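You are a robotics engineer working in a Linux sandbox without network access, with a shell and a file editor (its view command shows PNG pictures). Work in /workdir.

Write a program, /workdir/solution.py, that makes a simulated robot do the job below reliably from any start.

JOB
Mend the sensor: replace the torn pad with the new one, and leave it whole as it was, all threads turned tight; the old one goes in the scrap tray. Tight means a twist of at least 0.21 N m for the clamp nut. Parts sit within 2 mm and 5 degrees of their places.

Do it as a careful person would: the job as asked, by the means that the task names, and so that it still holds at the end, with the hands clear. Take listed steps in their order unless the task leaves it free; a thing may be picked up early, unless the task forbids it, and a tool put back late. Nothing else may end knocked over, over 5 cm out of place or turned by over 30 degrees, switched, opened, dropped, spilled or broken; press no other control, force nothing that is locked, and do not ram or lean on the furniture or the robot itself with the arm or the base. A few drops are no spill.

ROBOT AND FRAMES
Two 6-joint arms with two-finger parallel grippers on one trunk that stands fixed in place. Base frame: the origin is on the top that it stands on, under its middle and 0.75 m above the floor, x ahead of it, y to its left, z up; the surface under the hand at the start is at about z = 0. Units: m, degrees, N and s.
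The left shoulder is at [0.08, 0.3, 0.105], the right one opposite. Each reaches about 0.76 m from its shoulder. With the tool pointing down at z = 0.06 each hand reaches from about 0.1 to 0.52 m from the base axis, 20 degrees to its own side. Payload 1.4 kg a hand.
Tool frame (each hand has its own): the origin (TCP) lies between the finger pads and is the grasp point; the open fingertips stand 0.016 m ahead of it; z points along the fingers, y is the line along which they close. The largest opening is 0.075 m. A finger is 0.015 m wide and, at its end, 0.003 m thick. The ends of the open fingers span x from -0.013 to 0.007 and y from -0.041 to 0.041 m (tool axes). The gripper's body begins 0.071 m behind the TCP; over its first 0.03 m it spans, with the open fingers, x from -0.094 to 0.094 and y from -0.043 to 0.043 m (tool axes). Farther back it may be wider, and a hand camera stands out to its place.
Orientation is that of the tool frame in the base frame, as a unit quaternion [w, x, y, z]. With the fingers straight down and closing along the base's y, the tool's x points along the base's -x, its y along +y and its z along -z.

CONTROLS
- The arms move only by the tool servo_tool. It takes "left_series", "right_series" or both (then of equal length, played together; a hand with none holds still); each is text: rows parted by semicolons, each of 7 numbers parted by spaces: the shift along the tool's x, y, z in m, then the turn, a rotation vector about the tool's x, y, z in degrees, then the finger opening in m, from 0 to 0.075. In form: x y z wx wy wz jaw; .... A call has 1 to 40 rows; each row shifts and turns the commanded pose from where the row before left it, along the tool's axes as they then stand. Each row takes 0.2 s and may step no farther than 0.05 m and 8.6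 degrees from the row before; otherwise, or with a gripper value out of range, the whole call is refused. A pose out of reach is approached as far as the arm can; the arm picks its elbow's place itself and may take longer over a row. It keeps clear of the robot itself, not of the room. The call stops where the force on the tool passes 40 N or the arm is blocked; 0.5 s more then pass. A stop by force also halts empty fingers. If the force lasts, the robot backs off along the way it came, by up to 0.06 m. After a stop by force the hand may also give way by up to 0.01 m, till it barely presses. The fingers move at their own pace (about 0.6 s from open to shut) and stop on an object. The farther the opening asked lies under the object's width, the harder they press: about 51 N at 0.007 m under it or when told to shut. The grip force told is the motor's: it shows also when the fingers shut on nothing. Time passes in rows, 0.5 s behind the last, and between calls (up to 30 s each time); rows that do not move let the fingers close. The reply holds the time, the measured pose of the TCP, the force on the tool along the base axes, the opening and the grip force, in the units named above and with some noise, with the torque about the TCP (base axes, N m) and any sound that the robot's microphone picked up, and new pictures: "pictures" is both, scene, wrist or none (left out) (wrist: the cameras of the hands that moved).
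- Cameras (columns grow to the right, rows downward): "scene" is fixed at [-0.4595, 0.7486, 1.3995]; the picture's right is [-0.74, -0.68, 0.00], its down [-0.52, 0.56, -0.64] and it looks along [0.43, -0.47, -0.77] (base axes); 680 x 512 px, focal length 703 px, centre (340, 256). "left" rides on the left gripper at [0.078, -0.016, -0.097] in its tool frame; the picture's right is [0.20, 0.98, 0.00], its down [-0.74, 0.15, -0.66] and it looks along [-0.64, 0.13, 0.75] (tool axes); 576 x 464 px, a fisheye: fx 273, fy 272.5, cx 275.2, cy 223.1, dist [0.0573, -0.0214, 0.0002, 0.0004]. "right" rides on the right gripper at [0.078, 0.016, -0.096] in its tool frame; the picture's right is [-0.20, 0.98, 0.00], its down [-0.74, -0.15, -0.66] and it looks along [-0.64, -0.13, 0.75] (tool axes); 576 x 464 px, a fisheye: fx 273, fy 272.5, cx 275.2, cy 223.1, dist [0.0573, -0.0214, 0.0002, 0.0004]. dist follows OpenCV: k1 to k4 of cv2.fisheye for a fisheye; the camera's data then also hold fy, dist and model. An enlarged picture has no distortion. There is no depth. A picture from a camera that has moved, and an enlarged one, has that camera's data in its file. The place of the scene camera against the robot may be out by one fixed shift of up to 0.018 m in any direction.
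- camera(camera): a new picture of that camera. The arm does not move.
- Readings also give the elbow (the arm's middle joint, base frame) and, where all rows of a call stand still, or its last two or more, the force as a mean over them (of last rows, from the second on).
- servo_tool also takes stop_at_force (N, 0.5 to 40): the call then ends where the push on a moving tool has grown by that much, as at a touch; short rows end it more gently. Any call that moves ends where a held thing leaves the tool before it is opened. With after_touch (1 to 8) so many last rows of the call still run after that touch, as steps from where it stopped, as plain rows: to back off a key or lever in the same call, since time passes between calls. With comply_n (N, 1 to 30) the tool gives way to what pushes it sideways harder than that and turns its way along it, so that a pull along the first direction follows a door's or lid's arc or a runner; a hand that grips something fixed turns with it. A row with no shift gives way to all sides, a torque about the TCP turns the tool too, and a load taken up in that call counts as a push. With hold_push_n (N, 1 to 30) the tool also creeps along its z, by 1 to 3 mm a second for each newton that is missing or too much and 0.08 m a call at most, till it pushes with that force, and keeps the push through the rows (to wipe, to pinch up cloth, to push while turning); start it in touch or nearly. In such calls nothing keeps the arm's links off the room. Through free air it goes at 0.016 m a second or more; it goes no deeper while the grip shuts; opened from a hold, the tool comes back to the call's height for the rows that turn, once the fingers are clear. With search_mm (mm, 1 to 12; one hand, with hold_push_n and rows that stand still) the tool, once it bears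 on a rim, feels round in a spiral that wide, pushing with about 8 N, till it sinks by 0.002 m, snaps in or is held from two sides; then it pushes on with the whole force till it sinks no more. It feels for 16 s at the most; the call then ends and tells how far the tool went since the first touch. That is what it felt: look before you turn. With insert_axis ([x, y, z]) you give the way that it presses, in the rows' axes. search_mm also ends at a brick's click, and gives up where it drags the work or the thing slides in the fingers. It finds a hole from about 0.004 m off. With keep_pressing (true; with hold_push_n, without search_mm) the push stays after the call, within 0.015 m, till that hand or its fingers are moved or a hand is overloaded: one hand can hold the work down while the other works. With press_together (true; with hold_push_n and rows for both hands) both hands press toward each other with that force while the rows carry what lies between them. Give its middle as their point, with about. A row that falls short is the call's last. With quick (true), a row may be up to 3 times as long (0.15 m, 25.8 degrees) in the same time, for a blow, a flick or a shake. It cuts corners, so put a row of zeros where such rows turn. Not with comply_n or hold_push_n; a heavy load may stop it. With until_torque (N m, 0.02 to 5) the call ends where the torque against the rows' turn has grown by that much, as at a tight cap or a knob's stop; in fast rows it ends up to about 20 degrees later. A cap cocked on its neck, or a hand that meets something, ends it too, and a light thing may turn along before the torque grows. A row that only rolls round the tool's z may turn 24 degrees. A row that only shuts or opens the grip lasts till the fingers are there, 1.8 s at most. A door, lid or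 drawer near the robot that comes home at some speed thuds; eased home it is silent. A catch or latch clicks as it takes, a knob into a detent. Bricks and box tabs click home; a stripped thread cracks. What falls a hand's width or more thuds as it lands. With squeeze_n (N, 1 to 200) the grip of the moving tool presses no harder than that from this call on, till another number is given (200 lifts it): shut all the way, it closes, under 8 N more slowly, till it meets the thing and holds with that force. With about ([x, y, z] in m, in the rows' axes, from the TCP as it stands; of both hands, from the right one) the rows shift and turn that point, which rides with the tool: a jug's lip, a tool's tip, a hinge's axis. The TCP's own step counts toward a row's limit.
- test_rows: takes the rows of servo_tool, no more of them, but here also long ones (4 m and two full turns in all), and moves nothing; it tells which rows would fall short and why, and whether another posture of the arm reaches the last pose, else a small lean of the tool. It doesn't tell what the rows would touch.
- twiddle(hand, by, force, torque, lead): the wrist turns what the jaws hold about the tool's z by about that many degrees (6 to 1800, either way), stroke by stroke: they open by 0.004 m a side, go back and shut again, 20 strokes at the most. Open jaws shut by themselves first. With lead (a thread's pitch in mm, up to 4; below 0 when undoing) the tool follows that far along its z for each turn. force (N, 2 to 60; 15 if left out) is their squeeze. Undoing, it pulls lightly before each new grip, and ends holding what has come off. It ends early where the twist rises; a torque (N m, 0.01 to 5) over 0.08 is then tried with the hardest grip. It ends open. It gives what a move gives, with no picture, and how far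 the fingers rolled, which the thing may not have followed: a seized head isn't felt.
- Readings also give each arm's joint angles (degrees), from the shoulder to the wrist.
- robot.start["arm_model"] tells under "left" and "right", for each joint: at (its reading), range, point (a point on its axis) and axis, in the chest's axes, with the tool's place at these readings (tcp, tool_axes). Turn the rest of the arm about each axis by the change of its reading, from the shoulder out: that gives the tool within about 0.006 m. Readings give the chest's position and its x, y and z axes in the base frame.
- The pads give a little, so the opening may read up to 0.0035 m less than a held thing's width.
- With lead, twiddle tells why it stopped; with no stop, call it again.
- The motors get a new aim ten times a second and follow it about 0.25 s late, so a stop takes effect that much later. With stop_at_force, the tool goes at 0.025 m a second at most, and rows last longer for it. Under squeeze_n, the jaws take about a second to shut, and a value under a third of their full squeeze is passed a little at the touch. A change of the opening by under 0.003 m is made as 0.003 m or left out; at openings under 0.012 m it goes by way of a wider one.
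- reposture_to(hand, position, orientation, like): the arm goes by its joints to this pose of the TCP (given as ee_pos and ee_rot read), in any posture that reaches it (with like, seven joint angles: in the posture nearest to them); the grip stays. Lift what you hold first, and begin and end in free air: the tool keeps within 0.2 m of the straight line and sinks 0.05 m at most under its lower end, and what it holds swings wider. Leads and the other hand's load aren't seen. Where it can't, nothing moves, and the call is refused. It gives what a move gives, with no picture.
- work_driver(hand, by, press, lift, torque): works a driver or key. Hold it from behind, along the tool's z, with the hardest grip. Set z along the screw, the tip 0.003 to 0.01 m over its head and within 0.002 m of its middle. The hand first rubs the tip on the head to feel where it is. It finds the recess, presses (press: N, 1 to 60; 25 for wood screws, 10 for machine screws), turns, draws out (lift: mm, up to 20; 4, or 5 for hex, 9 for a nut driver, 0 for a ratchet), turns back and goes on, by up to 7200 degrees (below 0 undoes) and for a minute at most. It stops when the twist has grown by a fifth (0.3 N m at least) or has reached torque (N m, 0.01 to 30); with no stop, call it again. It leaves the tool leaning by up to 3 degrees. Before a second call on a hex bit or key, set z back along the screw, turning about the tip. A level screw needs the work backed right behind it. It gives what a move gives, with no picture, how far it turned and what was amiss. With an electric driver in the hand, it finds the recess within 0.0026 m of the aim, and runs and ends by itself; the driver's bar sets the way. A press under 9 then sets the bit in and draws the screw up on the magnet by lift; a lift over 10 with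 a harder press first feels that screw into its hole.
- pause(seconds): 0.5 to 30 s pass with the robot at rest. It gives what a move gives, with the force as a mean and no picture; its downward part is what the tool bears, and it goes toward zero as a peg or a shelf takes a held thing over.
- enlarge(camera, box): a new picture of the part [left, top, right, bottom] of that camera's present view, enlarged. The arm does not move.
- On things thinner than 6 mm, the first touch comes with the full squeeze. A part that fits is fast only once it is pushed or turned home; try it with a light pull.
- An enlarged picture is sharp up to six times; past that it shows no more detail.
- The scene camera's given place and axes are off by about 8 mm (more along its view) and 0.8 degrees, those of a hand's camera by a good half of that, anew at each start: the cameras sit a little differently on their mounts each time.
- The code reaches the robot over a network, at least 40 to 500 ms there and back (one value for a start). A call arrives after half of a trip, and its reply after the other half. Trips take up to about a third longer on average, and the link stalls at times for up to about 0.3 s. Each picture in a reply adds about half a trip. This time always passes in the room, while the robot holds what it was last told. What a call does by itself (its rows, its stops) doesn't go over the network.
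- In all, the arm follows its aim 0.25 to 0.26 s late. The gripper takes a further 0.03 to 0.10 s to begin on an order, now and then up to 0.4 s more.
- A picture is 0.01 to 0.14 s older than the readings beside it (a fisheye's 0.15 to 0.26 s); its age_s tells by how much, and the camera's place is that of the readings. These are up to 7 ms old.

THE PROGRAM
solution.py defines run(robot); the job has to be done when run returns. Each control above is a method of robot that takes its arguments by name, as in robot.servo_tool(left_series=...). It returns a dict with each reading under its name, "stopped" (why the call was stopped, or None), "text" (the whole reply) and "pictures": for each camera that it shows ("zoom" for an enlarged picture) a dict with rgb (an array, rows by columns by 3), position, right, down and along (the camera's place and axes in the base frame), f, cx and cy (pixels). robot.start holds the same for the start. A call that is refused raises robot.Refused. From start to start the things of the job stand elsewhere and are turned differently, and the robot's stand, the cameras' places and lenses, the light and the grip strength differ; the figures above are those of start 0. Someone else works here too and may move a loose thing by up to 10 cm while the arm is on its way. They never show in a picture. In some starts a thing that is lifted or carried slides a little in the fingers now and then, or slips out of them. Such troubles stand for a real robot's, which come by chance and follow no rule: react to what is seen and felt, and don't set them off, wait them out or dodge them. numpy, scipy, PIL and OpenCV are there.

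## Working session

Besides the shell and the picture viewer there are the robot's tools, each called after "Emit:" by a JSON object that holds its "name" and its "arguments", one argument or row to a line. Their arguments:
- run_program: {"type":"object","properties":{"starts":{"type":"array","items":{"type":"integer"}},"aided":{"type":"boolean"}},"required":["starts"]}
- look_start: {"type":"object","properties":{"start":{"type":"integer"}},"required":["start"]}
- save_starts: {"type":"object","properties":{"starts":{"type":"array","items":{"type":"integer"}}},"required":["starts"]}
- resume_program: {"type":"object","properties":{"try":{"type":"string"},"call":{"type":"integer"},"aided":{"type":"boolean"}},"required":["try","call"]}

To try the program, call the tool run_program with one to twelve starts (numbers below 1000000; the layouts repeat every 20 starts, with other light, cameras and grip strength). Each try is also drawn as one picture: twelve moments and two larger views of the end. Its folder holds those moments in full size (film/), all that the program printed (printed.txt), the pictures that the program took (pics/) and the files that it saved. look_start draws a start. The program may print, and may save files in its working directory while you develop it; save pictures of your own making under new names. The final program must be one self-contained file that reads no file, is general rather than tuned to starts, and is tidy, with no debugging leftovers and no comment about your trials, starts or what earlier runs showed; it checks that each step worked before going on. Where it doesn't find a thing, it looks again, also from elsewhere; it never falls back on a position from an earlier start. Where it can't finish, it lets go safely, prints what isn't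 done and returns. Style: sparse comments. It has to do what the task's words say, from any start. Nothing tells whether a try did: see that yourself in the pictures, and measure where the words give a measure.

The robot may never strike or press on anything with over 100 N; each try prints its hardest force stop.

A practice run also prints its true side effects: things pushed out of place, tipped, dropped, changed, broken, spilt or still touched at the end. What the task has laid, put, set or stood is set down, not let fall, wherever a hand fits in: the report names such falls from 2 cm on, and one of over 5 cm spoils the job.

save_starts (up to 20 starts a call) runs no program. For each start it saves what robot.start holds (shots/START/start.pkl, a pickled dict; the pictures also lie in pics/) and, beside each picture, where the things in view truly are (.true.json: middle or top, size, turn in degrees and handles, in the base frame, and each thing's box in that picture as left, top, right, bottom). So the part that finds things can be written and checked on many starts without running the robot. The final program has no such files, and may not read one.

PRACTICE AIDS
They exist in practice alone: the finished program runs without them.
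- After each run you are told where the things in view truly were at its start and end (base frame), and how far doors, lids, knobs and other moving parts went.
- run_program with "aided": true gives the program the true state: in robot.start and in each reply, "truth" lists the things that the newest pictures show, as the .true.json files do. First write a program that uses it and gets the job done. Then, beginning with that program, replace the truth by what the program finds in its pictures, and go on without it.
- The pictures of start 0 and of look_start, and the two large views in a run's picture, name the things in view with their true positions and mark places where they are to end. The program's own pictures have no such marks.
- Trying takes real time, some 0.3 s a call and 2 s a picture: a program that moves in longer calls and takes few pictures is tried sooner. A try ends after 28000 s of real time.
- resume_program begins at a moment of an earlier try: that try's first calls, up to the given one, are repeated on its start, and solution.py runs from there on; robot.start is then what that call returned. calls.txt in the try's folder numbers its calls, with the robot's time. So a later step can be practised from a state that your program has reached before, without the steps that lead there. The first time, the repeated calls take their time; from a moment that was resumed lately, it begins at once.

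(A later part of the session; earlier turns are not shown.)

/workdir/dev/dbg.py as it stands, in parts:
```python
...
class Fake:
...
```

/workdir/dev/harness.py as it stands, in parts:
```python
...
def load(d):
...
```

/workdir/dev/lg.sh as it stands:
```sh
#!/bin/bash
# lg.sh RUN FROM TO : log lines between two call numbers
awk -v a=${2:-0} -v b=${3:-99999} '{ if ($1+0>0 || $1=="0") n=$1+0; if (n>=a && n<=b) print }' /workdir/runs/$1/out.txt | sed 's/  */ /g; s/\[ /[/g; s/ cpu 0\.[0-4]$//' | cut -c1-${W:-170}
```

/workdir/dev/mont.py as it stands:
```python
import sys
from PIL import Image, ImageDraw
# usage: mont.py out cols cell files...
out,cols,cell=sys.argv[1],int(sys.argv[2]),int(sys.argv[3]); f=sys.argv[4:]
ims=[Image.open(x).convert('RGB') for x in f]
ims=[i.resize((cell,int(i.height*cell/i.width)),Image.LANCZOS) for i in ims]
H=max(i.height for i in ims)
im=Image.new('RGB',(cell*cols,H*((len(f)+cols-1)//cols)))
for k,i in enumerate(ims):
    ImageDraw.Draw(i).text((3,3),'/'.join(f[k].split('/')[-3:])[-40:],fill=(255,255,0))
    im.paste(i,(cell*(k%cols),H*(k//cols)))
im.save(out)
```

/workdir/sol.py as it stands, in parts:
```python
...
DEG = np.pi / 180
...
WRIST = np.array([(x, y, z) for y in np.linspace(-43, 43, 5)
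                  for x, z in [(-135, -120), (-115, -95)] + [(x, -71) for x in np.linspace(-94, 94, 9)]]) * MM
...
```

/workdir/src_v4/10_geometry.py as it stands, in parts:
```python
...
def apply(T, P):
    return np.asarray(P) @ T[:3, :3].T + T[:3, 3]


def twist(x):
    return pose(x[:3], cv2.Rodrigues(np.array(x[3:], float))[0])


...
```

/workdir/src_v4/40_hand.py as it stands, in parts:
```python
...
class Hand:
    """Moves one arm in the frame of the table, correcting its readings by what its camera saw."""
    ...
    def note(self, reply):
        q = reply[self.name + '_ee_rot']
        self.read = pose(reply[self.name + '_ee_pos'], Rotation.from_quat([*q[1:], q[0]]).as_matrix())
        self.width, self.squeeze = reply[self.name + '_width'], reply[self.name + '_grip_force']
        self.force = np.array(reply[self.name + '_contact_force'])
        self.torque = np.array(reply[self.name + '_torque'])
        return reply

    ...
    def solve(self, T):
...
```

```bash
cd /workdir; W=200 dev/lg.sh 021_start15 197 232 | grep -v "q 0.[0-4]"; echo; W=200 dev/lg.sh 021_start4 229 262| grep -v "q 0.[0-4]"; grep -A3 "was stopped" runs/021_start4/out.txt | head -2; echo;  W=200 dev/lg.sh 021_start10 307 335| grep -v "q 0.[0-4]"
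```

```text
 197 373.0 TRUTH [([0.181, 0.096, 0.008], 180), ([0.254, -0.03, 0.063], 0)]
 197 373.0 find clamp nut+ [0.2 0.14]
 201 380.0 see l clamp nut+ 12 q 0.93 n 191 innov [-4. -6. 11.3 1.2 -0.8 0. ] [181.0 100.3 17.2 y-110.7 t178.5] cpu 0.7
 203 391.0 see l clamp nut+ 12 q 0.77 n 155 innov [-0.1 -1.8 2. -0. 0.3 -0. ] [181.2 98.5 15.2 y-133.7 t178.7] cpu 4.9
 204 391.0 see l sensor 6 q 0.82 n 502 innov [0.3 0.9 1.3 0.2 -0. -0.3] [235.8 14.6 1.3 y115.5 t0.2] cpu 1.1
 205 391.0 see l clamp nut+ 8 q 0.79 n 158 innov [-0.2 0.4 0.2 -0.4 0.1 0. ] [181.4 98.8 15.0 y-121.9 t179.1] cpu 4.7
 205 391.0 inspect left clamp nut+ -> False 
 205 391.0 stand_up clamp nut+
 205 391.0 plan clamp nut+ (left,right) -> (left,[176.1 107.8 18.1 y-60.0 t142.0],0.0275) 
 205 391.0 find_room left (left) clamp nut+
 207 405.7 plan clamp nut+ (left,right) -> (left,[176.1 107.8 18.1 y-60.0 t142.0],0.0275) 
 207 405.7 take clamp nut+ left [176.1 107.8 18.1 y-60.0 t142.0] 0.0275
 210 412.8 see l clamp nut+ 8 q 0.83 n 153 innov [0.3 -2.7 -0.4 0.1 0.2 -0. ] [181.1 96.1 15.5 y-145.5 t179.1] cpu 4.5
 212 419.3 see l clamp nut+ 8 q 0.81 n 149 innov [-0.3 -1.5 0.3 0.2 -0.1 0. ] [181.4 94.7 15.2 y-138.8 t178.9] cpu 5.6
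Looking again: the left hand met something
 214 427.2 stand_up clamp nut+
 214 427.2 plan clamp nut+ (left,right) -> (left,[176.2 103.6 18.2 y-60.0 t142.0],0.0275) 
 214 427.2 find_room left (left) clamp nut+
 217 435.8 plan clamp nut+ (left,right) -> (left,[176.2 103.6 18.2 y-60.0 t142.0],0.0275) 
 217 435.8 take clamp nut+ left [176.2 103.6 18.2 y-60.0 t142.0] 0.0275
 220 443.1 see l clamp nut+ 8 q 0.78 n 144 innov [0.3 1.5 0.4 0. 0.1 -0. ] [181.1 96.2 14.7 y-148.6 t178.9] cpu 4.4
 222 449.4 see l clamp nut+ 8 q 0.80 n 147 innov [-1. -0.7 -0.4 -0.1 -0.2 0. ] [182.1 95.5 15.1 y-126.3 t178.9] cpu 5.5
Looking again: the left hand met something
 224 458.0 stand_up clamp nut+
 224 458.0 plan clamp nut+ (left,right) -> (left,[176.9 104.4 18.2 y-60.0 t142.0],0.0275) 
 224 458.0 find_room left (left) clamp nut+
 227 466.1 plan clamp nut+ (left,right) -> (left,[176.9 104.4 18.2 y-60.0 t142.0],0.0275) 
 227 466.1 take clamp nut+ left [176.9 104.4 18.2 y-60.0 t142.0] 0.0275
 230 473.6 see l clamp nut+ 8 q 0.83 n 153 innov [1.1 0.1 0.6 0.3 0.1 -0. ] [181.0 95.6 14.6 y-145.2 t178.7] cpu 4.5
 232 480.1 see l clamp nut+ 8 q 0.80 n 147 innov [-0.5 -0.2 -0.5 -0.3 0.1 0. ] [181.5 95.3 15.1 y-141.8 t179.0] cpu 5.0
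Looking again: the left hand met something

 229 442.5 TRUTH [([0.246, 0.256, 0.014], 90), ([0.207, 0.119, 0.063], 0)]
 229 442.5 find clamp nut+ [0.26 0.25]
 232 444.9 see l clamp nut+ 12 q 0.95 n 161 innov [-0.9 0.6 -0.8 0.1 -0.1 0. ] [218.3 127.4 56.3 y0.0 t0.1]
 234 444.9 see l clamp nut+ 12 q 0.58 n 108 NONE cpu 5.9
 238 474.2 see l clamp nut+ 12 q 0.53 n 92 NONE cpu 5.4
 244 506.7 see l clamp nut+ 12 q 0.95 n 161 innov [0.2 -1.5 -1.1 0.2 -0.4 -0. ] [221.4 126.4 55.9 y-0.0 t0.4] cpu 0.6
 245 506.7 see l clamp nut+ 12 q 0.85 n 156 innov [7.1 -8.8 -1.6 1.5 50.5 -0. ] [262.6 255.4 15.6 y79.3 t89.5] cpu 4.5
 247 524.7 see l clamp nut+ 12 q 0.81 n 148 innov [-0.7 1. 1.1 -0.2 0.1 -0. ] [262.0 256.6 16.4 y79.5 t89.7] cpu 4.9
 248 524.7 see l sensor 6 q 0.87 n 359 innov [2.3 -1.8 0.4 -0.3 -0.5 -0.1] [231.5 172.7 0.4 y78.8 t0.6]
 249 524.7 see l clamp nut+ 8 q 0.83 n 151 innov [3.1 1.3 -3.5 -0. 0.2 -0. ] [260.0 253.4 13.3 y79.5 t89.9] cpu 4.8
 249 524.7 inspect left clamp nut+ -> False 
 249 524.7 stand_up clamp nut+
 249 524.7 plan clamp nut+ (left,right) -> (left,[263.1 269.2 20.5 y78.9 t142.0],0.0275) 
 249 524.7 find_room left (left) clamp nut+
 251 541.5 plan clamp nut+ (left,right) -> (left,[263.1 269.2 20.5 y78.9 t142.0],0.0275) 
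 251 541.5 take clamp nut+ left [263.1 269.2 20.5 y78.9 t142.0] 0.0275
 254 549.0 see l clamp nut+ 8 q 0.50 n 88 innov [0.7 3.5 -1.5 0.1 0.7 0. ] [256.3 252.7 12.8 y79.5 t90.6] cpu 4.0
 256 555.0 see l clamp nut+ 8 q 0.52 n 88 innov [5. -0.7 0.7 -0.2 0.7 -0. ] [257.0 253.2 8.1 y79.6 t91.3] cpu 4.3
Looking again: the left arm was stopped: stopped in row 20 (left hand): the force on the tool passed its limit at 57 N (the readings are from after the stop); the commanded pose is now the measured one
 266  578.4 stand_up clamp nut+

 307 568.0 TRUTH [([0.161, -0.037, 0.008], 180), ([0.318, -0.018, 0.063], 0)]
 307 568.0 find clamp nut+ [0.18 -0.1 ]
 311 574.4 see r clamp nut+ 12 q 0.97 n 200 innov [-2.5 8.1 14.8 -0.7 -0.6 -0. ] [151.5 -45.3 13.7 y102.8 t179.1] cpu 0.6
 313 586.4 see r clamp nut+ 12 q 0.77 n 158 innov [0. 0.6 -2.3 0.1 0. -0. ] [151.4 -44.7 16.0 y101.5 t179.1] cpu 4.8
 313 586.4 stand_up clamp nut+
 313 586.4 plan clamp nut+ (left,right) -> (left,[149.7 -34.1 19.1 y-80.0 t142.0],0.0275) 
 313 586.4 find_room left (left) clamp nut+
 316 600.5 plan clamp nut+ (left,right) -> (left,[149.7 -34.1 19.1 y-80.0 t142.0],0.0275) 
 316 600.5 take clamp nut+ left [149.7 -34.1 19.1 y-80.0 t142.0] 0.0275
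 319 606.7 see l clamp nut+ 8 q 0.86 n 156 innov [-0.1 2.2 0.4 0.3 0.5 -0. ] [151.7 -42.4 15.6 y177.5 t179.6]
 321 609.1 see l clamp nut+ 8 q 0.87 n 156 innov [0.6 1.3 -0.4 -0.1 0.1 -0. ] [151.1 -41.2 16.0 y-162.1 t179.5]
Looking again: the left hand met something
 326 615.7 stand_up clamp nut+
 326 615.7 plan clamp nut+ (left,right) -> (right,[142.9 -48.0 19.2 y40.0 t142.0],0.0275) 
 326 615.7 find_room right (right) clamp nut+
 330 630.4 plan clamp nut+ (left,right) -> (right,[142.9 -48.0 19.2 y40.0 t142.0],0.0275) 
 330 630.4 take clamp nut+ right [142.9 -48.0 19.2 y40.0 t142.0] 0.0275
 333 636.2 see r clamp nut+ 8 q 0.91 n 163 innov [0.5 -0.6 -0.2 0.4 0.5 0. ] [150.7 -41.7 16.2 y-22.0 t179.5]
 335 638.5 see r clamp nut+ 8 q 0.89 n 159 innov [0.1 0.3 0.1 -0.1 -0.2 0. ] [150.5 -41.4 16.1 y-51.1 t179.6]
```

```bash
cd /workdir; cat > dev/t_calls.py <<'E'
import sys; sys.path[:0]=['/workdir/dev','/workdir']
import harness, numpy as np
L=harness.load('/workdir/runs/'+sys.argv[1]); h=sys.argv[2]
for i in range(int(sys.argv[3]),int(sys.argv[4])+1):
    n,kw,r=L[i]
    rows=kw.get(h+'_series','')
    s=np.sum([[float(v) for v in x.split()] for x in rows.split(';')],0)[:6]*[1e3,1e3,1e3,1,1,1] if rows else ''
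    print(i,n,len(rows.split(';')),np.round(s,1) if rows else '',r.get(h+'_ee_pos'),r.get(h+'_contact_force'),r.get(h+'_torque'),r.get(h+'_joint angles'),(r.get('stopped') or '')[:30])
E
python dev/t_calls.py 021_start15 left 211 215; python dev/t_calls.py 021_start4 left 255 267;  python dev/t_calls.py 021_start10 left 320 326; python dev/mont.py dev/z.png 4 460 runs/021_start15/s0212.jpg runs/021_start4/s0254.jpg runs/021_start4/s0256.jpg runs/021_start10/s0321.jpg
```

```text
211 servo_tool 6 [13.  -0.9 21.  -0.   0.   0. ] [0.1751, 0.1051, 0.0369] [1.1, 1.2, 2.3] [0.08, 0.04, -0.01] [57.6, -33.3, 0.0, 153.3, 23.1, 87.1, -1.8] 
212 enlarge 1  None None None None 
213 servo_tool 7 [11.1  0.1 17.1 -0.   0.   0. ] [0.1753, 0.1052, 0.0361] [-0.8, 1.0, 1.7] [0.09, 0.06, 0.02] [57.6, -33.1, 0.0, 153.3, 23.0, 87.1, -1.8] 
214 servo_tool 7 [ 9.5 -0.4 14.5  0.2 -0.3 -0. ] [0.1752, 0.1052, 0.0361] [-0.3, 1.3, 1.2] [0.07, 0.02, -0.01] [57.6, -33.1, 0.0, 153.3, 23.0, 87.1, -1.8] 
215 servo_tool 14 [-60.3  -2.8 -79.6   0.   -0.    0. ] [0.1768, 0.1022, 0.1357] [0.2, 1.8, -2.6] [-0.01, -0.02, -0.04] [57.5, -35.4, 0.0, 131.9, 45.7, 86.9, -2.1] 
255 servo_tool 6 [-14.5   2.4  21.8  -0.1   0.    0.1] [0.2454, 0.2585, 0.0445] [0.2, 0.0, 2.0] [0.02, 0.05, -0.04] [-22.4, 10.6, 0.0, 129.6, 66.0, 61.3, 48.8] 
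256 enlarge 1  None None None None 
257 servo_tool 8 [-15.7  -1.6  19.3   0.1   0.   -0.1] [0.2452, 0.2574, 0.0188] [-0.9, 0.5, 2.0] [0.08, 0.01, -0.01] [-22.1, 14.6, 0.0, 132.0, 59.6, 61.2, 49.0] 
258 servo_tool 2 [-0.6 -0.9  0.   1.   0.3 -0.6] [0.2454, 0.2581, 0.0185] [0.7, 2.3, 1.7] [0.07, 0.08, -0.12] [-22.8, 14.6, 0.0, 132.5, 59.2, 60.7, 49.4] 
259 servo_tool 2 [ 0.1 -0.8  0.2  0.4 -0.2  0.3] [0.2454, 0.2578, 0.0185] [1.8, 3.7, 3.8] [0.1, 0.11, -0.13] [-22.7, 14.6, 0.0, 132.5, 59.1, 60.6, 49.4] 
260 servo_tool 2 [-0.1 -0.8  0.1  0.3 -0.1  0.2] [0.2454, 0.258, 0.0186] [1.4, 3.2, 1.8] [0.06, 0.09, -0.08] [-23.0, 14.3, 0.0, 132.9, 58.8, 60.3, 49.4] 
261 servo_tool 2 [-0.  -0.8  0.2 -0.2 -0.2  0.3] [0.2463, 0.2569, 0.0186] [-0.8, 3.5, 0.8] [0.06, 0.05, -0.05] [-22.5, 14.2, 0.0, 132.7, 58.7, 60.4, 49.4] 
262 servo_tool 2 [-0.7  0.2 -0.2  0.  -0.  -0.2] [0.2463, 0.2568, 0.0187] [0.2, 2.9, 0.5] [0.04, 0.09, -0.04] [-22.5, 14.2, 0.0, 132.7, 58.7, 60.4, 49.4] 
263 servo_tool 2 [-0.8  0.2 -0.2  0.  -0.  -0.2] [0.2463, 0.2573, 0.0185] [1.8, 3.4, 2.5] [0.05, 0.05, -0.08] [-22.7, 14.2, 0.0, 132.8, 58.7, 60.4, 49.6] 
264 servo_tool 1 [0. 0. 0. 0. 0. 0.] [0.247, 0.2564, 0.0183] [0.0, 1.7, 2.9] [0.08, 0.07, -0.07] [-22.6, 14.2, 0.0, 132.9, 58.5, 60.2, 49.6] 
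265 servo_tool 13 [ 55.4   1.8 -70.9   0.    0.    0. ] [0.2516, 0.259, 0.103] [0.0, -0.4, -2.3] [0.05, -0.07, -0.01] [-22.8, 3.3, 0.0, 122.3, 78.6, 60.1, 49.7] 
266 servo_tool 26 [  8.   47.6  35.   -2.2 -76.1 129.8] [0.2296, 0.3071, 0.0771] [0.5, 0.8, 0.8] [0.0, 0.06, -0.03] [-3.9, -31.0, 0.0, 137.4, 56.2, 82.2, -24.4] stopped in row 20 (left hand):
267 servo_tool 7 [  3.1   7.6 -84.3  -5.6  20.1 -27.9] [0.2183, 0.3122, 0.1538] [-2.4, -1.0, -2.4] [-0.06, -0.05, -0.05] [-3.3, -11.1, 0.0, 108.9, 86.4, 92.7, 6.0] 
320 servo_tool 6 [18.2  0.1 17.8 -0.   0.   0. ] [0.1507, -0.041, 0.0485] [-0.9, 0.1, 3.1] [0.08, 0.03, 0.07] [74.4, -4.2, 0.0, 133.8, 9.2, 87.5, -4.2] 
321 enlarge 1  None None None None 
322 servo_tool 6 [13.8 -0.7 14.1  0.  -0.  -0. ] [0.1489, -0.0383, 0.0268] [-0.7, 2.6, 7.2] [0.13, 0.17, -0.04] [74.6, -2.0, 0.0, 137.2, 4.1, 87.5, -4.1] 
323 servo_tool 2 [-1.9 -0.   1.2  0.2 -0.7  0.3] [0.1489, -0.0386, 0.0267] [-1.2, 7.6, 6.7] [0.16, 0.19, -0.11] [74.5, -1.9, 0.0, 137.1, 4.0, 87.2, -4.6] 
324 servo_tool 2 [-1.8  0.1  1.  -0.1 -0.7 -0. ] [0.1489, -0.0386, 0.0266] [-1.7, 7.9, 11.9] [0.18, 0.07, 0.01] [74.5, -1.9, 0.0, 137.2, 3.9, 87.1, -4.6] 
325 servo_tool 2 [-1.8  0.1  0.9 -0.1 -0.6 -0. ] [0.1489, -0.0385, 0.0266] [-1.1, 7.0, 14.7] [0.31, 0.16, -0.03] [74.5, -2.1, 0.0, 137.4, 3.6, 87.1, -4.6] 
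326 servo_tool 2 [-1.9  0.   1.  -0.  -0.4  0. ] [0.1484, -0.0387, 0.0265] [-2.1, 10.0, 16.1] [0.27, 0.09, -0.02] [74.5, -2.1, 0.0, 137.6, 3.3, 87.1, -4.6] 
```

View /workdir/dev/z.png

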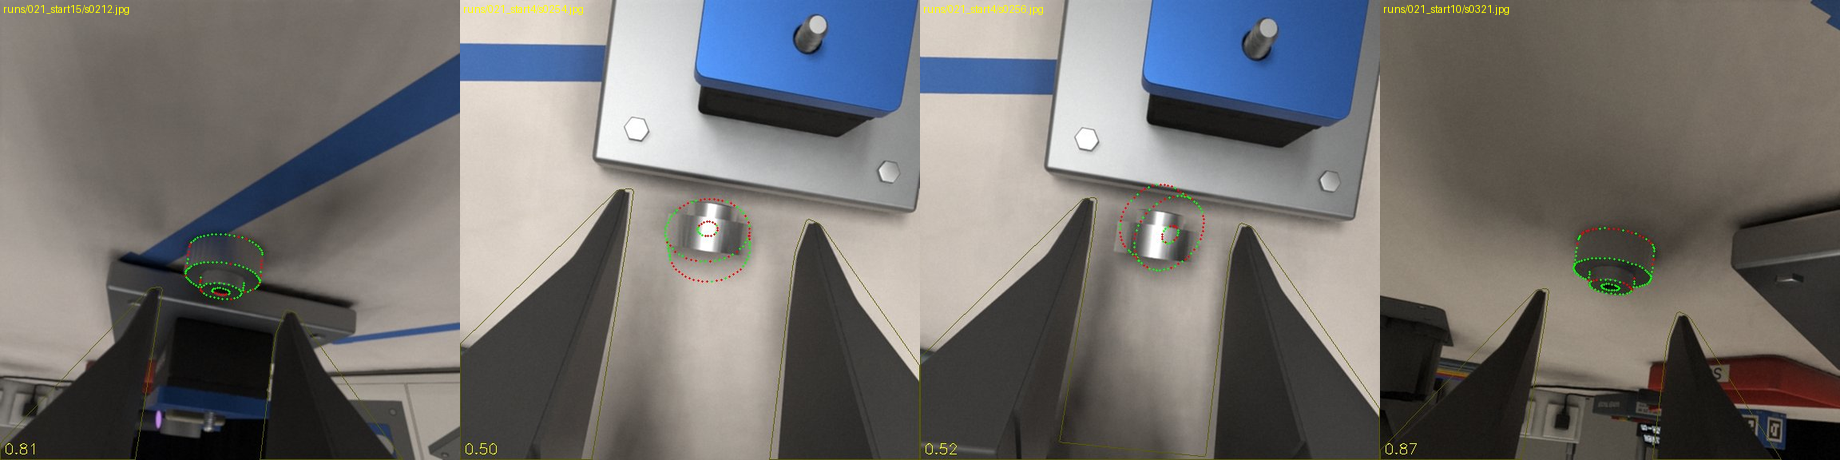

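```bash
cd /workdir; cat > /tmp/a.py <<'E'
import sys; sys.path[:0]=['/workdir/dev','/workdir']
import harness, numpy as np, glob, pickle
from dbg import *
L=harness.load('/workdir/runs/021_start4')
print(L[0][2]['arm_model']['left']['range'],np.array(L[0][2]['arm_model']['left']['point']).round(3))
h=Hand(Fake(L[0][2]),'left'); h.note(L[265][2]); T=h.read
print(L[266][2]['text'][:600])
for i,row in enumerate(L[266][1]['left_series'].split(';')):
    v=np.array(row.split(),float); T=T@twist(np.r_[v[:3],v[3:6]*DEG])
    if i>12:
        W=apply(T,WRIST); j=h.solve(T)
        print(i+1,T[:3,3]*1e3,'z',T[:3,2],'x',T[:3,0],'lowest',W[W[:,2].argmin()]*1e3,'cam',apply(T,[.078,0,-.097])*1e3,j/DEG)
L=harness.load('/workdir/runs/021_start15'); print(L[213][2]['text'][:900])
E
python /tmp/a.py; grep -h "settle" runs/018_*/out.txt | sed 's/.*F \[//; s/\].*//' | awk '{print $3}' | sort -n | tail -8 | tr '\n' ' '
```

```text
[[-148.0, 173.0], [-88.0, 118.0], [0.0, 0.0], [2.0, 175.0], [-88.0, 88.0], [2.0, 178.0], [-118.0, 118.0]] [[ 0.06  0.3  -0.04]
 [ 0.08  0.3   0.  ]
 [ 0.08  0.3   0.  ]
 [ 0.19  0.3   0.24]
 [ 0.44  0.3   0.27]
 [ 0.48  0.3   0.19]
 [ 0.44  0.3   0.16]]
clock: 578.4
left_ee_pos: [0.2296, 0.3071, 0.0771]
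left_ee_rot: [0.162, 0.186, 0.969, -0.029]
left_contact_force: [0.5, 0.8, 0.8]
left_torque: [0.0, 0.06, -0.03]
left_width: 0.0269
left_grip_force: 23.1
left_joint angles: [-3.9, -31.0, 0.0, 137.4, 56.2, 82.2, -24.4]
left_elbow: [-0.0551, 0.2919, 0.3312]
right_ee_pos: [0.2213, -0.4368, 0.1624]
right_ee_rot: [-0.004, 0.323, 0.946, 0.003]
right_contact_force: [-1.0, 0.6, 0.8]
right_torque: [0.03, -0.01, 0.02]
right_width: 0.0751
right_grip_force: 0.1
right_joint angles: [-40.0, -2.7, 0.0, 98.8, 84.4, 89.8, -2.3]
right_elbow: [0.0659, -0.3051, 0.3
14 [228.32 300.04  75.86] z [ 0.07  0.02 -1.  ] x [-0.99  0.08 -0.07] lowest [126.76 263.06 139.45] cam [144.15 304.21 167.47] [  1.84 -16.06 129.02  63.2   91.2   -2.57]
15 [226.86 302.35  73.28] z [ 0.12 -0.   -0.99] x [-0.98  0.18 -0.12] lowest [118.97 276.64 131.8 ] cam [139.02 316.17 160.38] [  1.59 -19.56 131.71  60.97  90.15  -8.57]
16 [225.41 304.48  70.68] z [ 0.17 -0.03 -0.99] x [-0.95  0.27 -0.17] lowest [112.7  290.86 123.96] cam [135.23 328.68 152.99] [  0.73 -23.05 134.34  59.01  88.34 -15.05]
17 [223.96 306.4   68.09] z [ 0.21 -0.07 -0.97] x [-0.91  0.36 -0.22] lowest [108.04 305.45 115.93] cam [132.87 341.52 145.31] [ -0.85 -26.38 136.8   57.44  85.7  -22.04]
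18 [222.51 308.11  65.56] z [ 0.25 -0.12 -0.96] x [-0.85  0.44 -0.28] lowest [105.04 320.15 107.76] cam [132.02 354.45 137.37] [ -3.22 -29.36 139.    56.38  82.2  -29.62]
19 [221.08 309.58  63.17] z [ 0.27 -0.18 -0.94] x [-0.79  0.51 -0.33] lowest [150.6  406.8   99.31] cam [132.7  367.21 129.2 ] [ -6.44 -31.75 140.84  55.97  77.88 -37.87]
20 [219.65 310.82  60.98] z [ 0.29 -0.25 -0.92] x [-0.72  0.58 -0.38] lowest [157.89 415.94  90.34] cam [134.92 379.58 120.86] [-10.44 -33.26 142.21  56.31  72.88 -46.89]
21 [218.24 311.87  59.09] z [ 0.3  -0.32 -0.9 ] x [-0.65  0.63 -0.44] lowest [166.29 423.8   81.38] cam [138.66 391.33 112.43] [-15.08 -33.59 143.04  57.53  67.49 -56.8 ]
22 [216.85 312.78  57.57] z [ 0.3  -0.39 -0.87] x [-0.57  0.66 -0.49] lowest [175.65 430.27  72.55] cam [143.88 402.29 104.  ] [-20.04 -32.5  143.25  59.71  62.15 -67.65]
23 [215.49 313.64  56.46] z [ 0.28 -0.46 -0.84] x [-0.48  0.69 -0.54] lowest [185.83 435.26  63.98] cam [150.48 412.29  95.65] [-24.97 -29.88 142.82  62.86  57.37 -79.39]
24 [214.15 314.57  55.76] z [ 0.26 -0.54 -0.8 ] x [-0.39  0.7  -0.59] lowest [196.65 438.75  55.74] cam [158.35 421.22  87.46] [-29.51 -25.84 141.78  66.87  53.62 -91.77]
25 [214.15 314.57  55.76] z [ 0.26 -0.54 -0.8 ] x [-0.39  0.7  -0.59] lowest [196.65 438.75  55.74] cam [158.35 421.22  87.46] [-29.51 -25.84 141.78  66.87  53.62 -91.77]
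26 [214.15 314.57  55.76] z [ 0.26 -0.54 -0.8 ] x [-0.39  0.7  -0.59] lowest [196.65 438.75  55.74] cam [158.35 421.22  87.46] [-29.51 -25.84 141.78  66.87  53.62 -91.77]
clock: 426.2
left_ee_pos: [0.1753, 0.1052, 0.0361]
left_ee_rot: [0.268, 0.477, 0.82, -0.169]
left_contact_force: [-0.8, 1.0, 1.7]
left_torque: [0.09, 0.06, 0.02]
left_width: 0.0446
left_grip_force: 0.1
left_joint angles: [57.6, -33.1, 0.0, 153.3, 23.0, 87.1, -1.8]
left_elbow: [-0.0071, 0.405, 0.3261]
left hand out of reach, approached as far as the arm can: row 2 (row 2: the arm would meet the robot's body; short by 0.004 m and 0.0 degrees)
right_ee_pos: [0.2125, -0.4351, 0.1607]
right_ee_rot: [-0.002, 0.388, 0.922, -0.001]
right_contact_force: [0.2, -1.1, 0.0]
right_torque: [-0.02, 0.02, -0.01]
right_width: 0.0749
right_grip_force: 0.1
right_joint angles: [-42.1, -4.7, 0.0, 101.0, 83.9, 90.2, 3.5]
right_elbow: [0.0591, -0.299, 0.3679]
left joints allow a turn about the tool's z of: [130.0, -130.0]
chest position: [-0.0, 0.0003, 0.1049]
chest axes: [[1.0, 0.0, 0.0], [0.0, 1.0, 0.0], [0.0
2.5 2.5 2.5 2.6 2.6 3.1 8.2 25.1 
```

```bash
cd /workdir; ls; wc -l src/*.py; cat dev/build.sh dev/stub.sh; cat src/10_geometry.py src/40_hand.py
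```

```text
__pycache__
dev
pics
runs
shots
sol.py
solution.py
src
src_v1
src_v2
src_v3
src_v4
start0
   98 src/10_geometry.py
  234 src/20_vision.py
   69 src/30_models.py
  169 src/35_search.py
  288 src/40_hand.py
  279 src/50_things.py
  656 src/60_job.py
 1793 total
#!/bin/bash
cat /workdir/src/[0-9]*.py > /workdir/sol.py
#!/bin/bash
# stub.sh MODULE [RUN CALL]
A=""; [ -n "$2" ] && A=",'$2',$3"
cat > /workdir/solution.py <<F
import sys
sys.path[:0]=['/workdir/dev','/workdir']
import harness, $1
def run(robot): harness.go(robot,$1.run$A)
F
"""Replace the torn gel pad of the touch sensor.

The hand cameras are matched against edge models of the parts; the same matches calibrate
the arms. Lengths are in metres, except the dimensions of prisms and outlines (mm).
"""
from collections import Counter, deque
from functools import lru_cache

import cv2
import numpy as np
from scipy.ndimage import gaussian_filter1d
from scipy.optimize import least_squares
from scipy.spatial import cKDTree
from scipy.spatial.transform import Rotation

MM = 1e-3
DEG = np.pi / 180


class Failed(Exception):
    """A step cannot be carried out."""


class Retry(Exception):
    """A step went wrong in a way that looking again can mend."""


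# ---------------------------------------------------------------- poses

def pose(p=(0, 0, 0), R=None, yaw=0.0):
    T = np.eye(4)
    c, s = np.cos(yaw * DEG), np.sin(yaw * DEG)
    T[:3, :3] = [[c, -s, 0], [s, c, 0], [0, 0, 1]] if R is None else R
    T[:3, 3] = p
    return T


def inv(T):
    return pose(-T[:3, :3].T @ T[:3, 3], T[:3, :3].T)


def apply(T, P):
    return np.asarray(P) @ T[:3, :3].T + T[:3, 3]


def twist(x):
    return pose(x[:3], cv2.Rodrigues(np.array(x[3:], float))[0])


def untwist(T):
    return np.r_[T[:3, 3], Rotation.from_matrix(T[:3, :3]).as_rotvec()]


def difference(A, B):
    """Shift and turn from B to A, in the outer frame's axes."""
    return np.r_[A[:3, 3] - B[:3, 3], untwist(A @ inv(B))[3:]]


def displaced(T, x):
    return pose(T[:3, 3] + x[:3], twist(x)[:3, :3] @ T[:3, :3])


def lifted(T, dz):
    return pose((0, 0, dz)) @ T


def pitched(angle):
    return twist([0, 0, 0, 0, angle * DEG, 0])


def yaw_of(T):
    return np.arctan2(T[1, 0] - T[0, 1], T[0, 0] + T[1, 1]) / DEG


def tilt_of(T):
    return np.arccos(np.clip(T[2, 2], -1.0, 1.0)) / DEG


def wrap(angle, period=360.0):
    return (angle + period / 2) % period - period / 2


def unit(v):
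    return v / (np.linalg.norm(v, axis=-1, keepdims=True) + 1e-12)


DOWN = pose(R=np.diag([-1.0, 1.0, -1.0]))


def downward(p, yaw):
    """Tool pose with the fingers down and the camera on the side opposite to yaw."""
    return pose(p, yaw=yaw) @ DOWN


def heading(T):
    return yaw_of(T @ DOWN)


# ---------------------------------------------------------------- one arm

JOINTS = [0, 1, 3, 4, 5, 6]
OPEN, TRAVEL = 0.075, 0.118
SLACK = np.repeat([1.5 * MM, 1.2 * DEG], 3)
STICTION = np.radians([0.7, 0.7, 0.7, 1.5, 1.5, 2.5])


class Hand:
    """Moves one arm in the frame of the table, correcting its readings by what its camera saw."""

    def __init__(self, robot, name):
        self.robot, self.name = robot, name
        start, model = robot.start, robot.start['arm_model'][name]
        chest = pose(start['chest position'], np.array(start['chest axes']).T)
        self.zero = np.radians(model['at'])[JOINTS]
        self.limits = np.radians(model['range'])[JOINTS]
        self.points = apply(chest, model['point'])[JOINTS]
        self.axes = unit(np.array(model['axis'])[JOINTS] @ chest[:3, :3].T)
        self.tool = chest @ pose(model['tcp'], Rotation.from_matrix(np.array(model['tool_axes']).T).as_matrix())
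        self.base = self.points[0, :2]
        self.errors, self.offset, self.sightings = np.zeros(10), np.zeros(6), []
        self.note(start)
        self.command, self.jaw, self.held = self.read, OPEN, None
        self.drag = {way: deque([2.5], 3) for way in (-1, 1)}
        self.roll_drag = deque([0.1], 9)
        self.home = self.facing((self.base[0] + 0.16, self.base[1] * 1.45, 0.16))
        self.lens = Picture(start['pictures'][name])
        self.given_mount = self.mount = inv(self.read) @ self.lens.given

    def note(self, reply):
        q = reply[self.name + '_ee_rot']
        self.read = pose(reply[self.name + '_ee_pos'], Rotation.from_quat([*q[1:], q[0]]).as_matrix())
        self.width, self.squeeze = reply[self.name + '_width'], reply[self.name + '_grip_force']
        self.force = np.array(reply[self.name + '_contact_force'])
        self.torque = np.array(reply[self.name + '_torque'])
        return reply

    def chain(self, joints):
        """The tool's pose and the Jacobian at the TCP."""
        T, axes, points = np.eye(4), [], []
        for axis, point, turn in zip(self.axes, self.points, joints - self.zero):
            axes.append(T[:3, :3] @ axis)
            points.append(apply(T, point))
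            R = cv2.Rodrigues(axis * turn)[0]
            T = T @ pose(point - R @ point, R)
        T = T @ self.tool
        return T, np.c_[np.cross(axes, T[:3, 3] - np.array(points)), axes].T

    def azimuth(self, T):
        return np.arctan2(*(T[:2, 3] - self.base)[::-1]) / DEG

    def facing(self, p, roll=0.0):
        """Fingers down at a point, with the wrist turned from its middle by roll."""
        return downward(p, self.azimuth(pose(p)) + roll)

    def solve(self, T):
        joints = self.zero.copy()
        joints[0] = self.azimuth(T) * DEG * np.sign(self.axes[0, 2])
        joints[5] = wrap(heading(T) - self.azimuth(T)) * DEG * np.sign(self.axes[5, 2])
        for _ in range(30):
            now, J = self.chain(joints)
            miss = difference(T, now)
            if abs(miss).max() < 1e-6:
                return joints
            step = np.linalg.solve(J.T @ J + 1e-6 * np.eye(6), J.T @ miss)
            joints = joints + step / max(1.0, abs(step).max() / 0.4)
        return None

    def modelled(self, joints, errors):
        return pose(errors[6:9], yaw=errors[9] / DEG) @ self.chain(joints + errors[:6])[0]

    def corrected(self, joints):
        return displaced(self.modelled(joints, self.errors), self.offset)

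    @property
    def pose(self):
        return self.corrected(self.solve(self.read))

    @property
    def aim(self):
        return self.corrected(self.solve(self.command))

    def joints_for(self, T):
        joints = self.solve(inv(pose(self.errors[6:9], yaw=self.errors[9] / DEG)) @ displaced(T, -self.offset))
        return None if joints is None else joints - self.errors[:6]

    def margin(self, T):
        """Degrees left to the nearest joint limit."""
        joints = self.joints_for(T)
        if joints is None:
            return -90.0
        return min((joints - self.limits[:, 0]).min(), (self.limits[:, 1] - joints).min()) / DEG

    def leaned(self, T, angle):
        """T with the fingers swung away from the arm's base."""
        axis = apply(pose(yaw=self.azimuth(T)), [0, -1, 0])
        return displaced(T, np.r_[0, 0, 0, axis * angle * DEG])

    def command_for(self, T):
        """The command that brings the tool to T, leaning outward where the wrist cannot bend enough."""
        for _ in range(25):
            joints = self.joints_for(T)
            excess = 10.0 if joints is None else (joints[3] - self.limits[3, 1]) / DEG + 2
            if excess <= 0:
                break
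            T = self.leaned(T, excess * 0.4 + 0.05)
        if self.margin(T) < 1.2:
            raise Failed('a place is out of the %s arm\'s reach' % self.name)
        return self.chain(joints)[0]

    def learn(self, picture, T, place):
        """Refit the joints' errors to a thing at a known place, seen at T; the rest becomes an offset."""
        seen = place @ inv(T) @ inv(self.mount)
        others = [item for item in self.sightings if abs(item[0] - picture.joints).max() > 6 * DEG]
        self.sightings = others[-11:] + [(picture.joints, seen)]
        sigma = np.repeat([1 * MM, 0.35 * DEG], 3)
        prior = np.r_[[2.5 * DEG] * 6, 15 * MM, 15 * MM, 2 * MM, 3 * DEG]

        def misfit(errors):
            return np.concatenate([difference(tool, self.modelled(joints, errors)) / sigma
                                   for joints, tool in self.sightings] + [errors / prior])
        self.errors = least_squares(misfit, self.errors, x_scale=prior, max_nfev=4).x
        self.offset = difference(seen, self.modelled(picture.joints, self.errors))
        picture.pose = seen @ self.mount

    def send(self, commands, **options):
        """Play commanded poses as rows."""
        rows, last = [], self.command
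        for T in commands:
            x, first = untwist(inv(last) @ T), last
            n = int(max(np.linalg.norm(x[:3]) / 0.045, np.linalg.norm(x[3:]) / DEG / (24 if options.get('quick') else 8.4))) + 1
            for k in range(1, n + 1):
                row = untwist(inv(last) @ first @ twist(x * k / n))
                rows.append(' '.join('%.6f' % v for v in (*row[:3], *row[3:] / DEG, self.jaw)))
                last = first @ twist(x * k / n)
        for first in range(0, len(rows), 40):
            reply = self.note(self.robot.servo_tool(**{self.name + '_series': ';'.join(rows[first:first + 40])}, **options))
            self.command = self.read if reply['stopped'] else last
            if self.held and not self.gripping:
                part, self.held = self.held, None
                part.pose, part.doubted = self.pose @ part.hold, True
                raise Retry('the %s slipped out of the fingers' % part.name)
            if reply['stopped']:
                raise Retry('the %s arm was stopped: %s' % (self.name, reply['stopped']))

    @property
    def gripping(self):
        return self.width > self.jaw + 0.6 * MM and self.squeeze > 3

    def line(self, start, goal, step):
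        """Poses along a line that bends round the arm's base; the wrist turns the way that its joint allows."""
        first, last = (pose(yaw=-self.azimuth(T)) @ pose(R=T[:3, :3]) for T in (start, goal))
        roll = heading(last) - heading(first)
        lean = untwist(inv(pose(yaw=roll) @ first) @ last)[3:]
        foot = np.r_[self.base, 0]
        a, b = start[:3, 3] - foot, goal[:3, 3] - foot
        nearest = min(0.2, np.hypot(*a[:2]), np.hypot(*b[:2]))
        n = int(max(np.linalg.norm(b - a) / step, np.hypot(roll, np.linalg.norm(lean) / DEG) / 7.5)) + 1
        path = []
        for k in np.arange(1, n + 1) / n:
            p = a + (b - a) * k
            p[:2] *= max(nearest / np.hypot(*p[:2]), 1.0)
            path.append(pose(foot + p, yaw=self.azimuth(pose(foot + p)) + roll * k) @ first @ twist(np.r_[0, 0, 0, lean * k]))
        return path

    def follow(self, path, **options):
        self.send([self.command_for(T) for T in path], **options)

    def move(self, goal, step=0.03, rest=2, raised=lambda T: T):
        """Move through free air. What the arm then lacks, beyond its slack, is booked to the command."""
        shift = difference(goal, self.aim)[:3]
        self.follow([raised(T) for T in self.line(self.aim, goal, step)] + [goal] * rest)
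        lag = untwist(inv(self.command) @ self.read)
        self.command = self.command @ twist(lag - np.clip(lag, -SLACK, SLACK))
        if abs(shift[2]) > max(0.008, 2 * np.hypot(*shift[:2])):
            self.drag[np.sign(shift[2])].append(-np.sign(shift[2]) * self.force[2])

    def travel(self, goal, floor=lambda T: TRAVEL):
        """Straight up, across no lower than floor tells for each pose, and straight down."""
        def raised(T):
            return lifted(T, max(floor(T) - T[2, 3], 0))
        if np.linalg.norm(difference(goal, self.aim) * [1, 1, 0, 0.05, 0.05, 0.05]) > 0.02:
            if floor(self.aim) > self.aim[2, 3] + 3 * MM:
                self.move(raised(self.aim), 0.008, 1)
            self.move(raised(goal), 0.02 if self.held else 0.03, 2, raised)
            if goal[2, 3] >= floor(goal):
                return
        self.move(goal, 0.008)

    def withdraw(self):
        if np.linalg.norm((self.aim - self.home)[:3, 3]) > 0.04:
            self.travel(self.home)

    def nudge(self, x):
        """Shift and turn the command by x, given in the table's axes."""
        goal = displaced(self.aim, x)
        self.follow(self.line(self.aim, goal, 0.003) + [goal])

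    def settle(self, T, within=0.5 * MM, tries=6):
        """Close in on T against the joints' friction, but not against something under the fingers."""
        for _ in range(tries):
            x = difference(T, self.pose)
            if x[2] < -MM and self.force[2] > np.median(self.drag[-1]) + 9:
                self.nudge([0, 0, min(-x[2], 0.008), 0, 0, 0])
                break
            if np.linalg.norm(x[:3]) < within and np.linalg.norm(x[3:]) < 0.3 * DEG + within * 8:
                break
            if np.linalg.norm(difference(self.aim, self.pose)[:3]) > 10 * MM:
                raise Retry('the %s hand met something' % self.name)
            self.nudge(x * 0.9)

    def close_in(self, T):
        """Come to T as if from above, so that friction holds each joint back as it will on the way down."""
        goal = displaced(self.aim, difference(T, self.pose))
        joints, above = (self.solve(self.command_for(lifted(goal, dz))) for dz in (0, 3 * MM))
        away = above + np.where(above > joints - 0.03 * DEG, STICTION, -STICTION)
        away = np.clip(away, self.limits[:, 0] + DEG, self.limits[:, 1] - DEG)
        self.send([self.chain(joints + (away - joints) * k)[0] for k in (0.5, 1, 1, 0.6, 0.3, 0.1, 0, 0)])

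    def feel(self, way, limit, step=2 * MM):
        """Go up (1) or down (-1) until something holds the hand back; tells whether it did."""
        start, behind = self.pose[2, 3], 0.0
        while way * (self.pose[2, 3] - start) < limit:
            z = self.pose[2, 3]
            self.nudge([0, 0, way * step, 0, 0, 0])
            behind = max(behind + step - way * (self.pose[2, 3] - z), 0.0)
            if behind > 8 * MM or behind > 1.2 * MM and -way * self.force[2] > np.median(self.drag[way]) + 4:
                return True
        return False

    def wiggle(self, centre, radius):
        """Rub a circle round a pose, turning to and fro, at the present height."""
        centre = lifted(centre, self.aim[2, 3] - centre[2, 3])
        path = [displaced(centre, radius * np.array([np.cos(a), np.sin(a), 0, 0, 0, 14 * np.sin(0.6 * a)]))
                for a in np.arange(14) * np.pi / 4]
        self.follow(path + [centre, centre])

    def relax(self):
        """Take the sideways strain off what the hand holds."""
        self.nudge(difference(self.pose, self.aim) * [0.7, 0.7, 0.4, 0.5, 0.5, 0.5])

    def viewpoint(self, point, height=0.16):
        """A tool pose from which the camera has a free view of a point."""
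        azimuth, distance = self.azimuth(pose(point)), np.linalg.norm(point[:2] - self.base)
        radius = np.clip(distance - 0.02, 0.17, 0.35)
        lean = np.arctan2(distance - radius + 0.08, height + 0.1 - point[2]) / DEG - 27
        return self.leaned(self.facing(apply(pose((*self.base, 0), yaw=azimuth), [radius, 0, height])), max(lean, 0))

    def grip(self, jaw):
        self.jaw = jaw
        self.send([self.command])

    def look(self, point=None, radius=None):
        """A picture from the hand's camera, enlarged to the surroundings of a point if one is given."""
        if point is None:
            data = self.robot.camera(camera=self.name)['pictures'][self.name]
        else:
            P = apply(inv(self.pose @ self.mount), point)
            half = np.clip(self.lens.f[0] * radius / np.linalg.norm(P), 50, 180)
            middle = np.clip(self.lens.project(P), half, self.lens.size - half)
            box = [int(v) for v in (*(middle - half), *(middle + half))]
            data = self.robot.enlarge(camera=self.name, box=box)['pictures']['zoom']
        return self.prepare(data)

    def prepare(self, data):
        picture = Picture(data)
        picture.joints = self.solve(self.read)
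        picture.pose = self.corrected(picture.joints) @ self.mount
        for hull in (on_finger(FINGER_HULL, -1, self.width), on_finger(FINGER_HULL, 1, self.width), GRIPPER_HULL):
            picture.block(apply(inv(self.mount), np.array(hull) * MM))
        return picture

    def find_fingers(self):
        """Tell from the fingers' outlines how the camera sits on the hand."""
        picture = self.look(apply(self.pose, [0, 0, 0.005]), 0.06)
        picture.blocked[:] = 0
        model, guess = finger_model(self.width), inv(self.given_mount)
        starts = [guess @ pose(np.array([x, y, z]) * MM)
                  for x, z in ((0, 0), (4, 4), (-4, -4), (4, -4), (-4, 4)) for y in (-4, 0, 4)]
        rough = max((Match(picture, model, T, spread(5, 5, 0.05, 0.05), (14, 7, 3)) for T in starts), key=lambda m: m.quality)
        match = Match(picture, model, rough.T, spread(3, 3, 0.3, 0.3), (4, 2, 2))
        if match.quality < 0.7:
            return False
        self.mount = inv(match.T)
        return True
```

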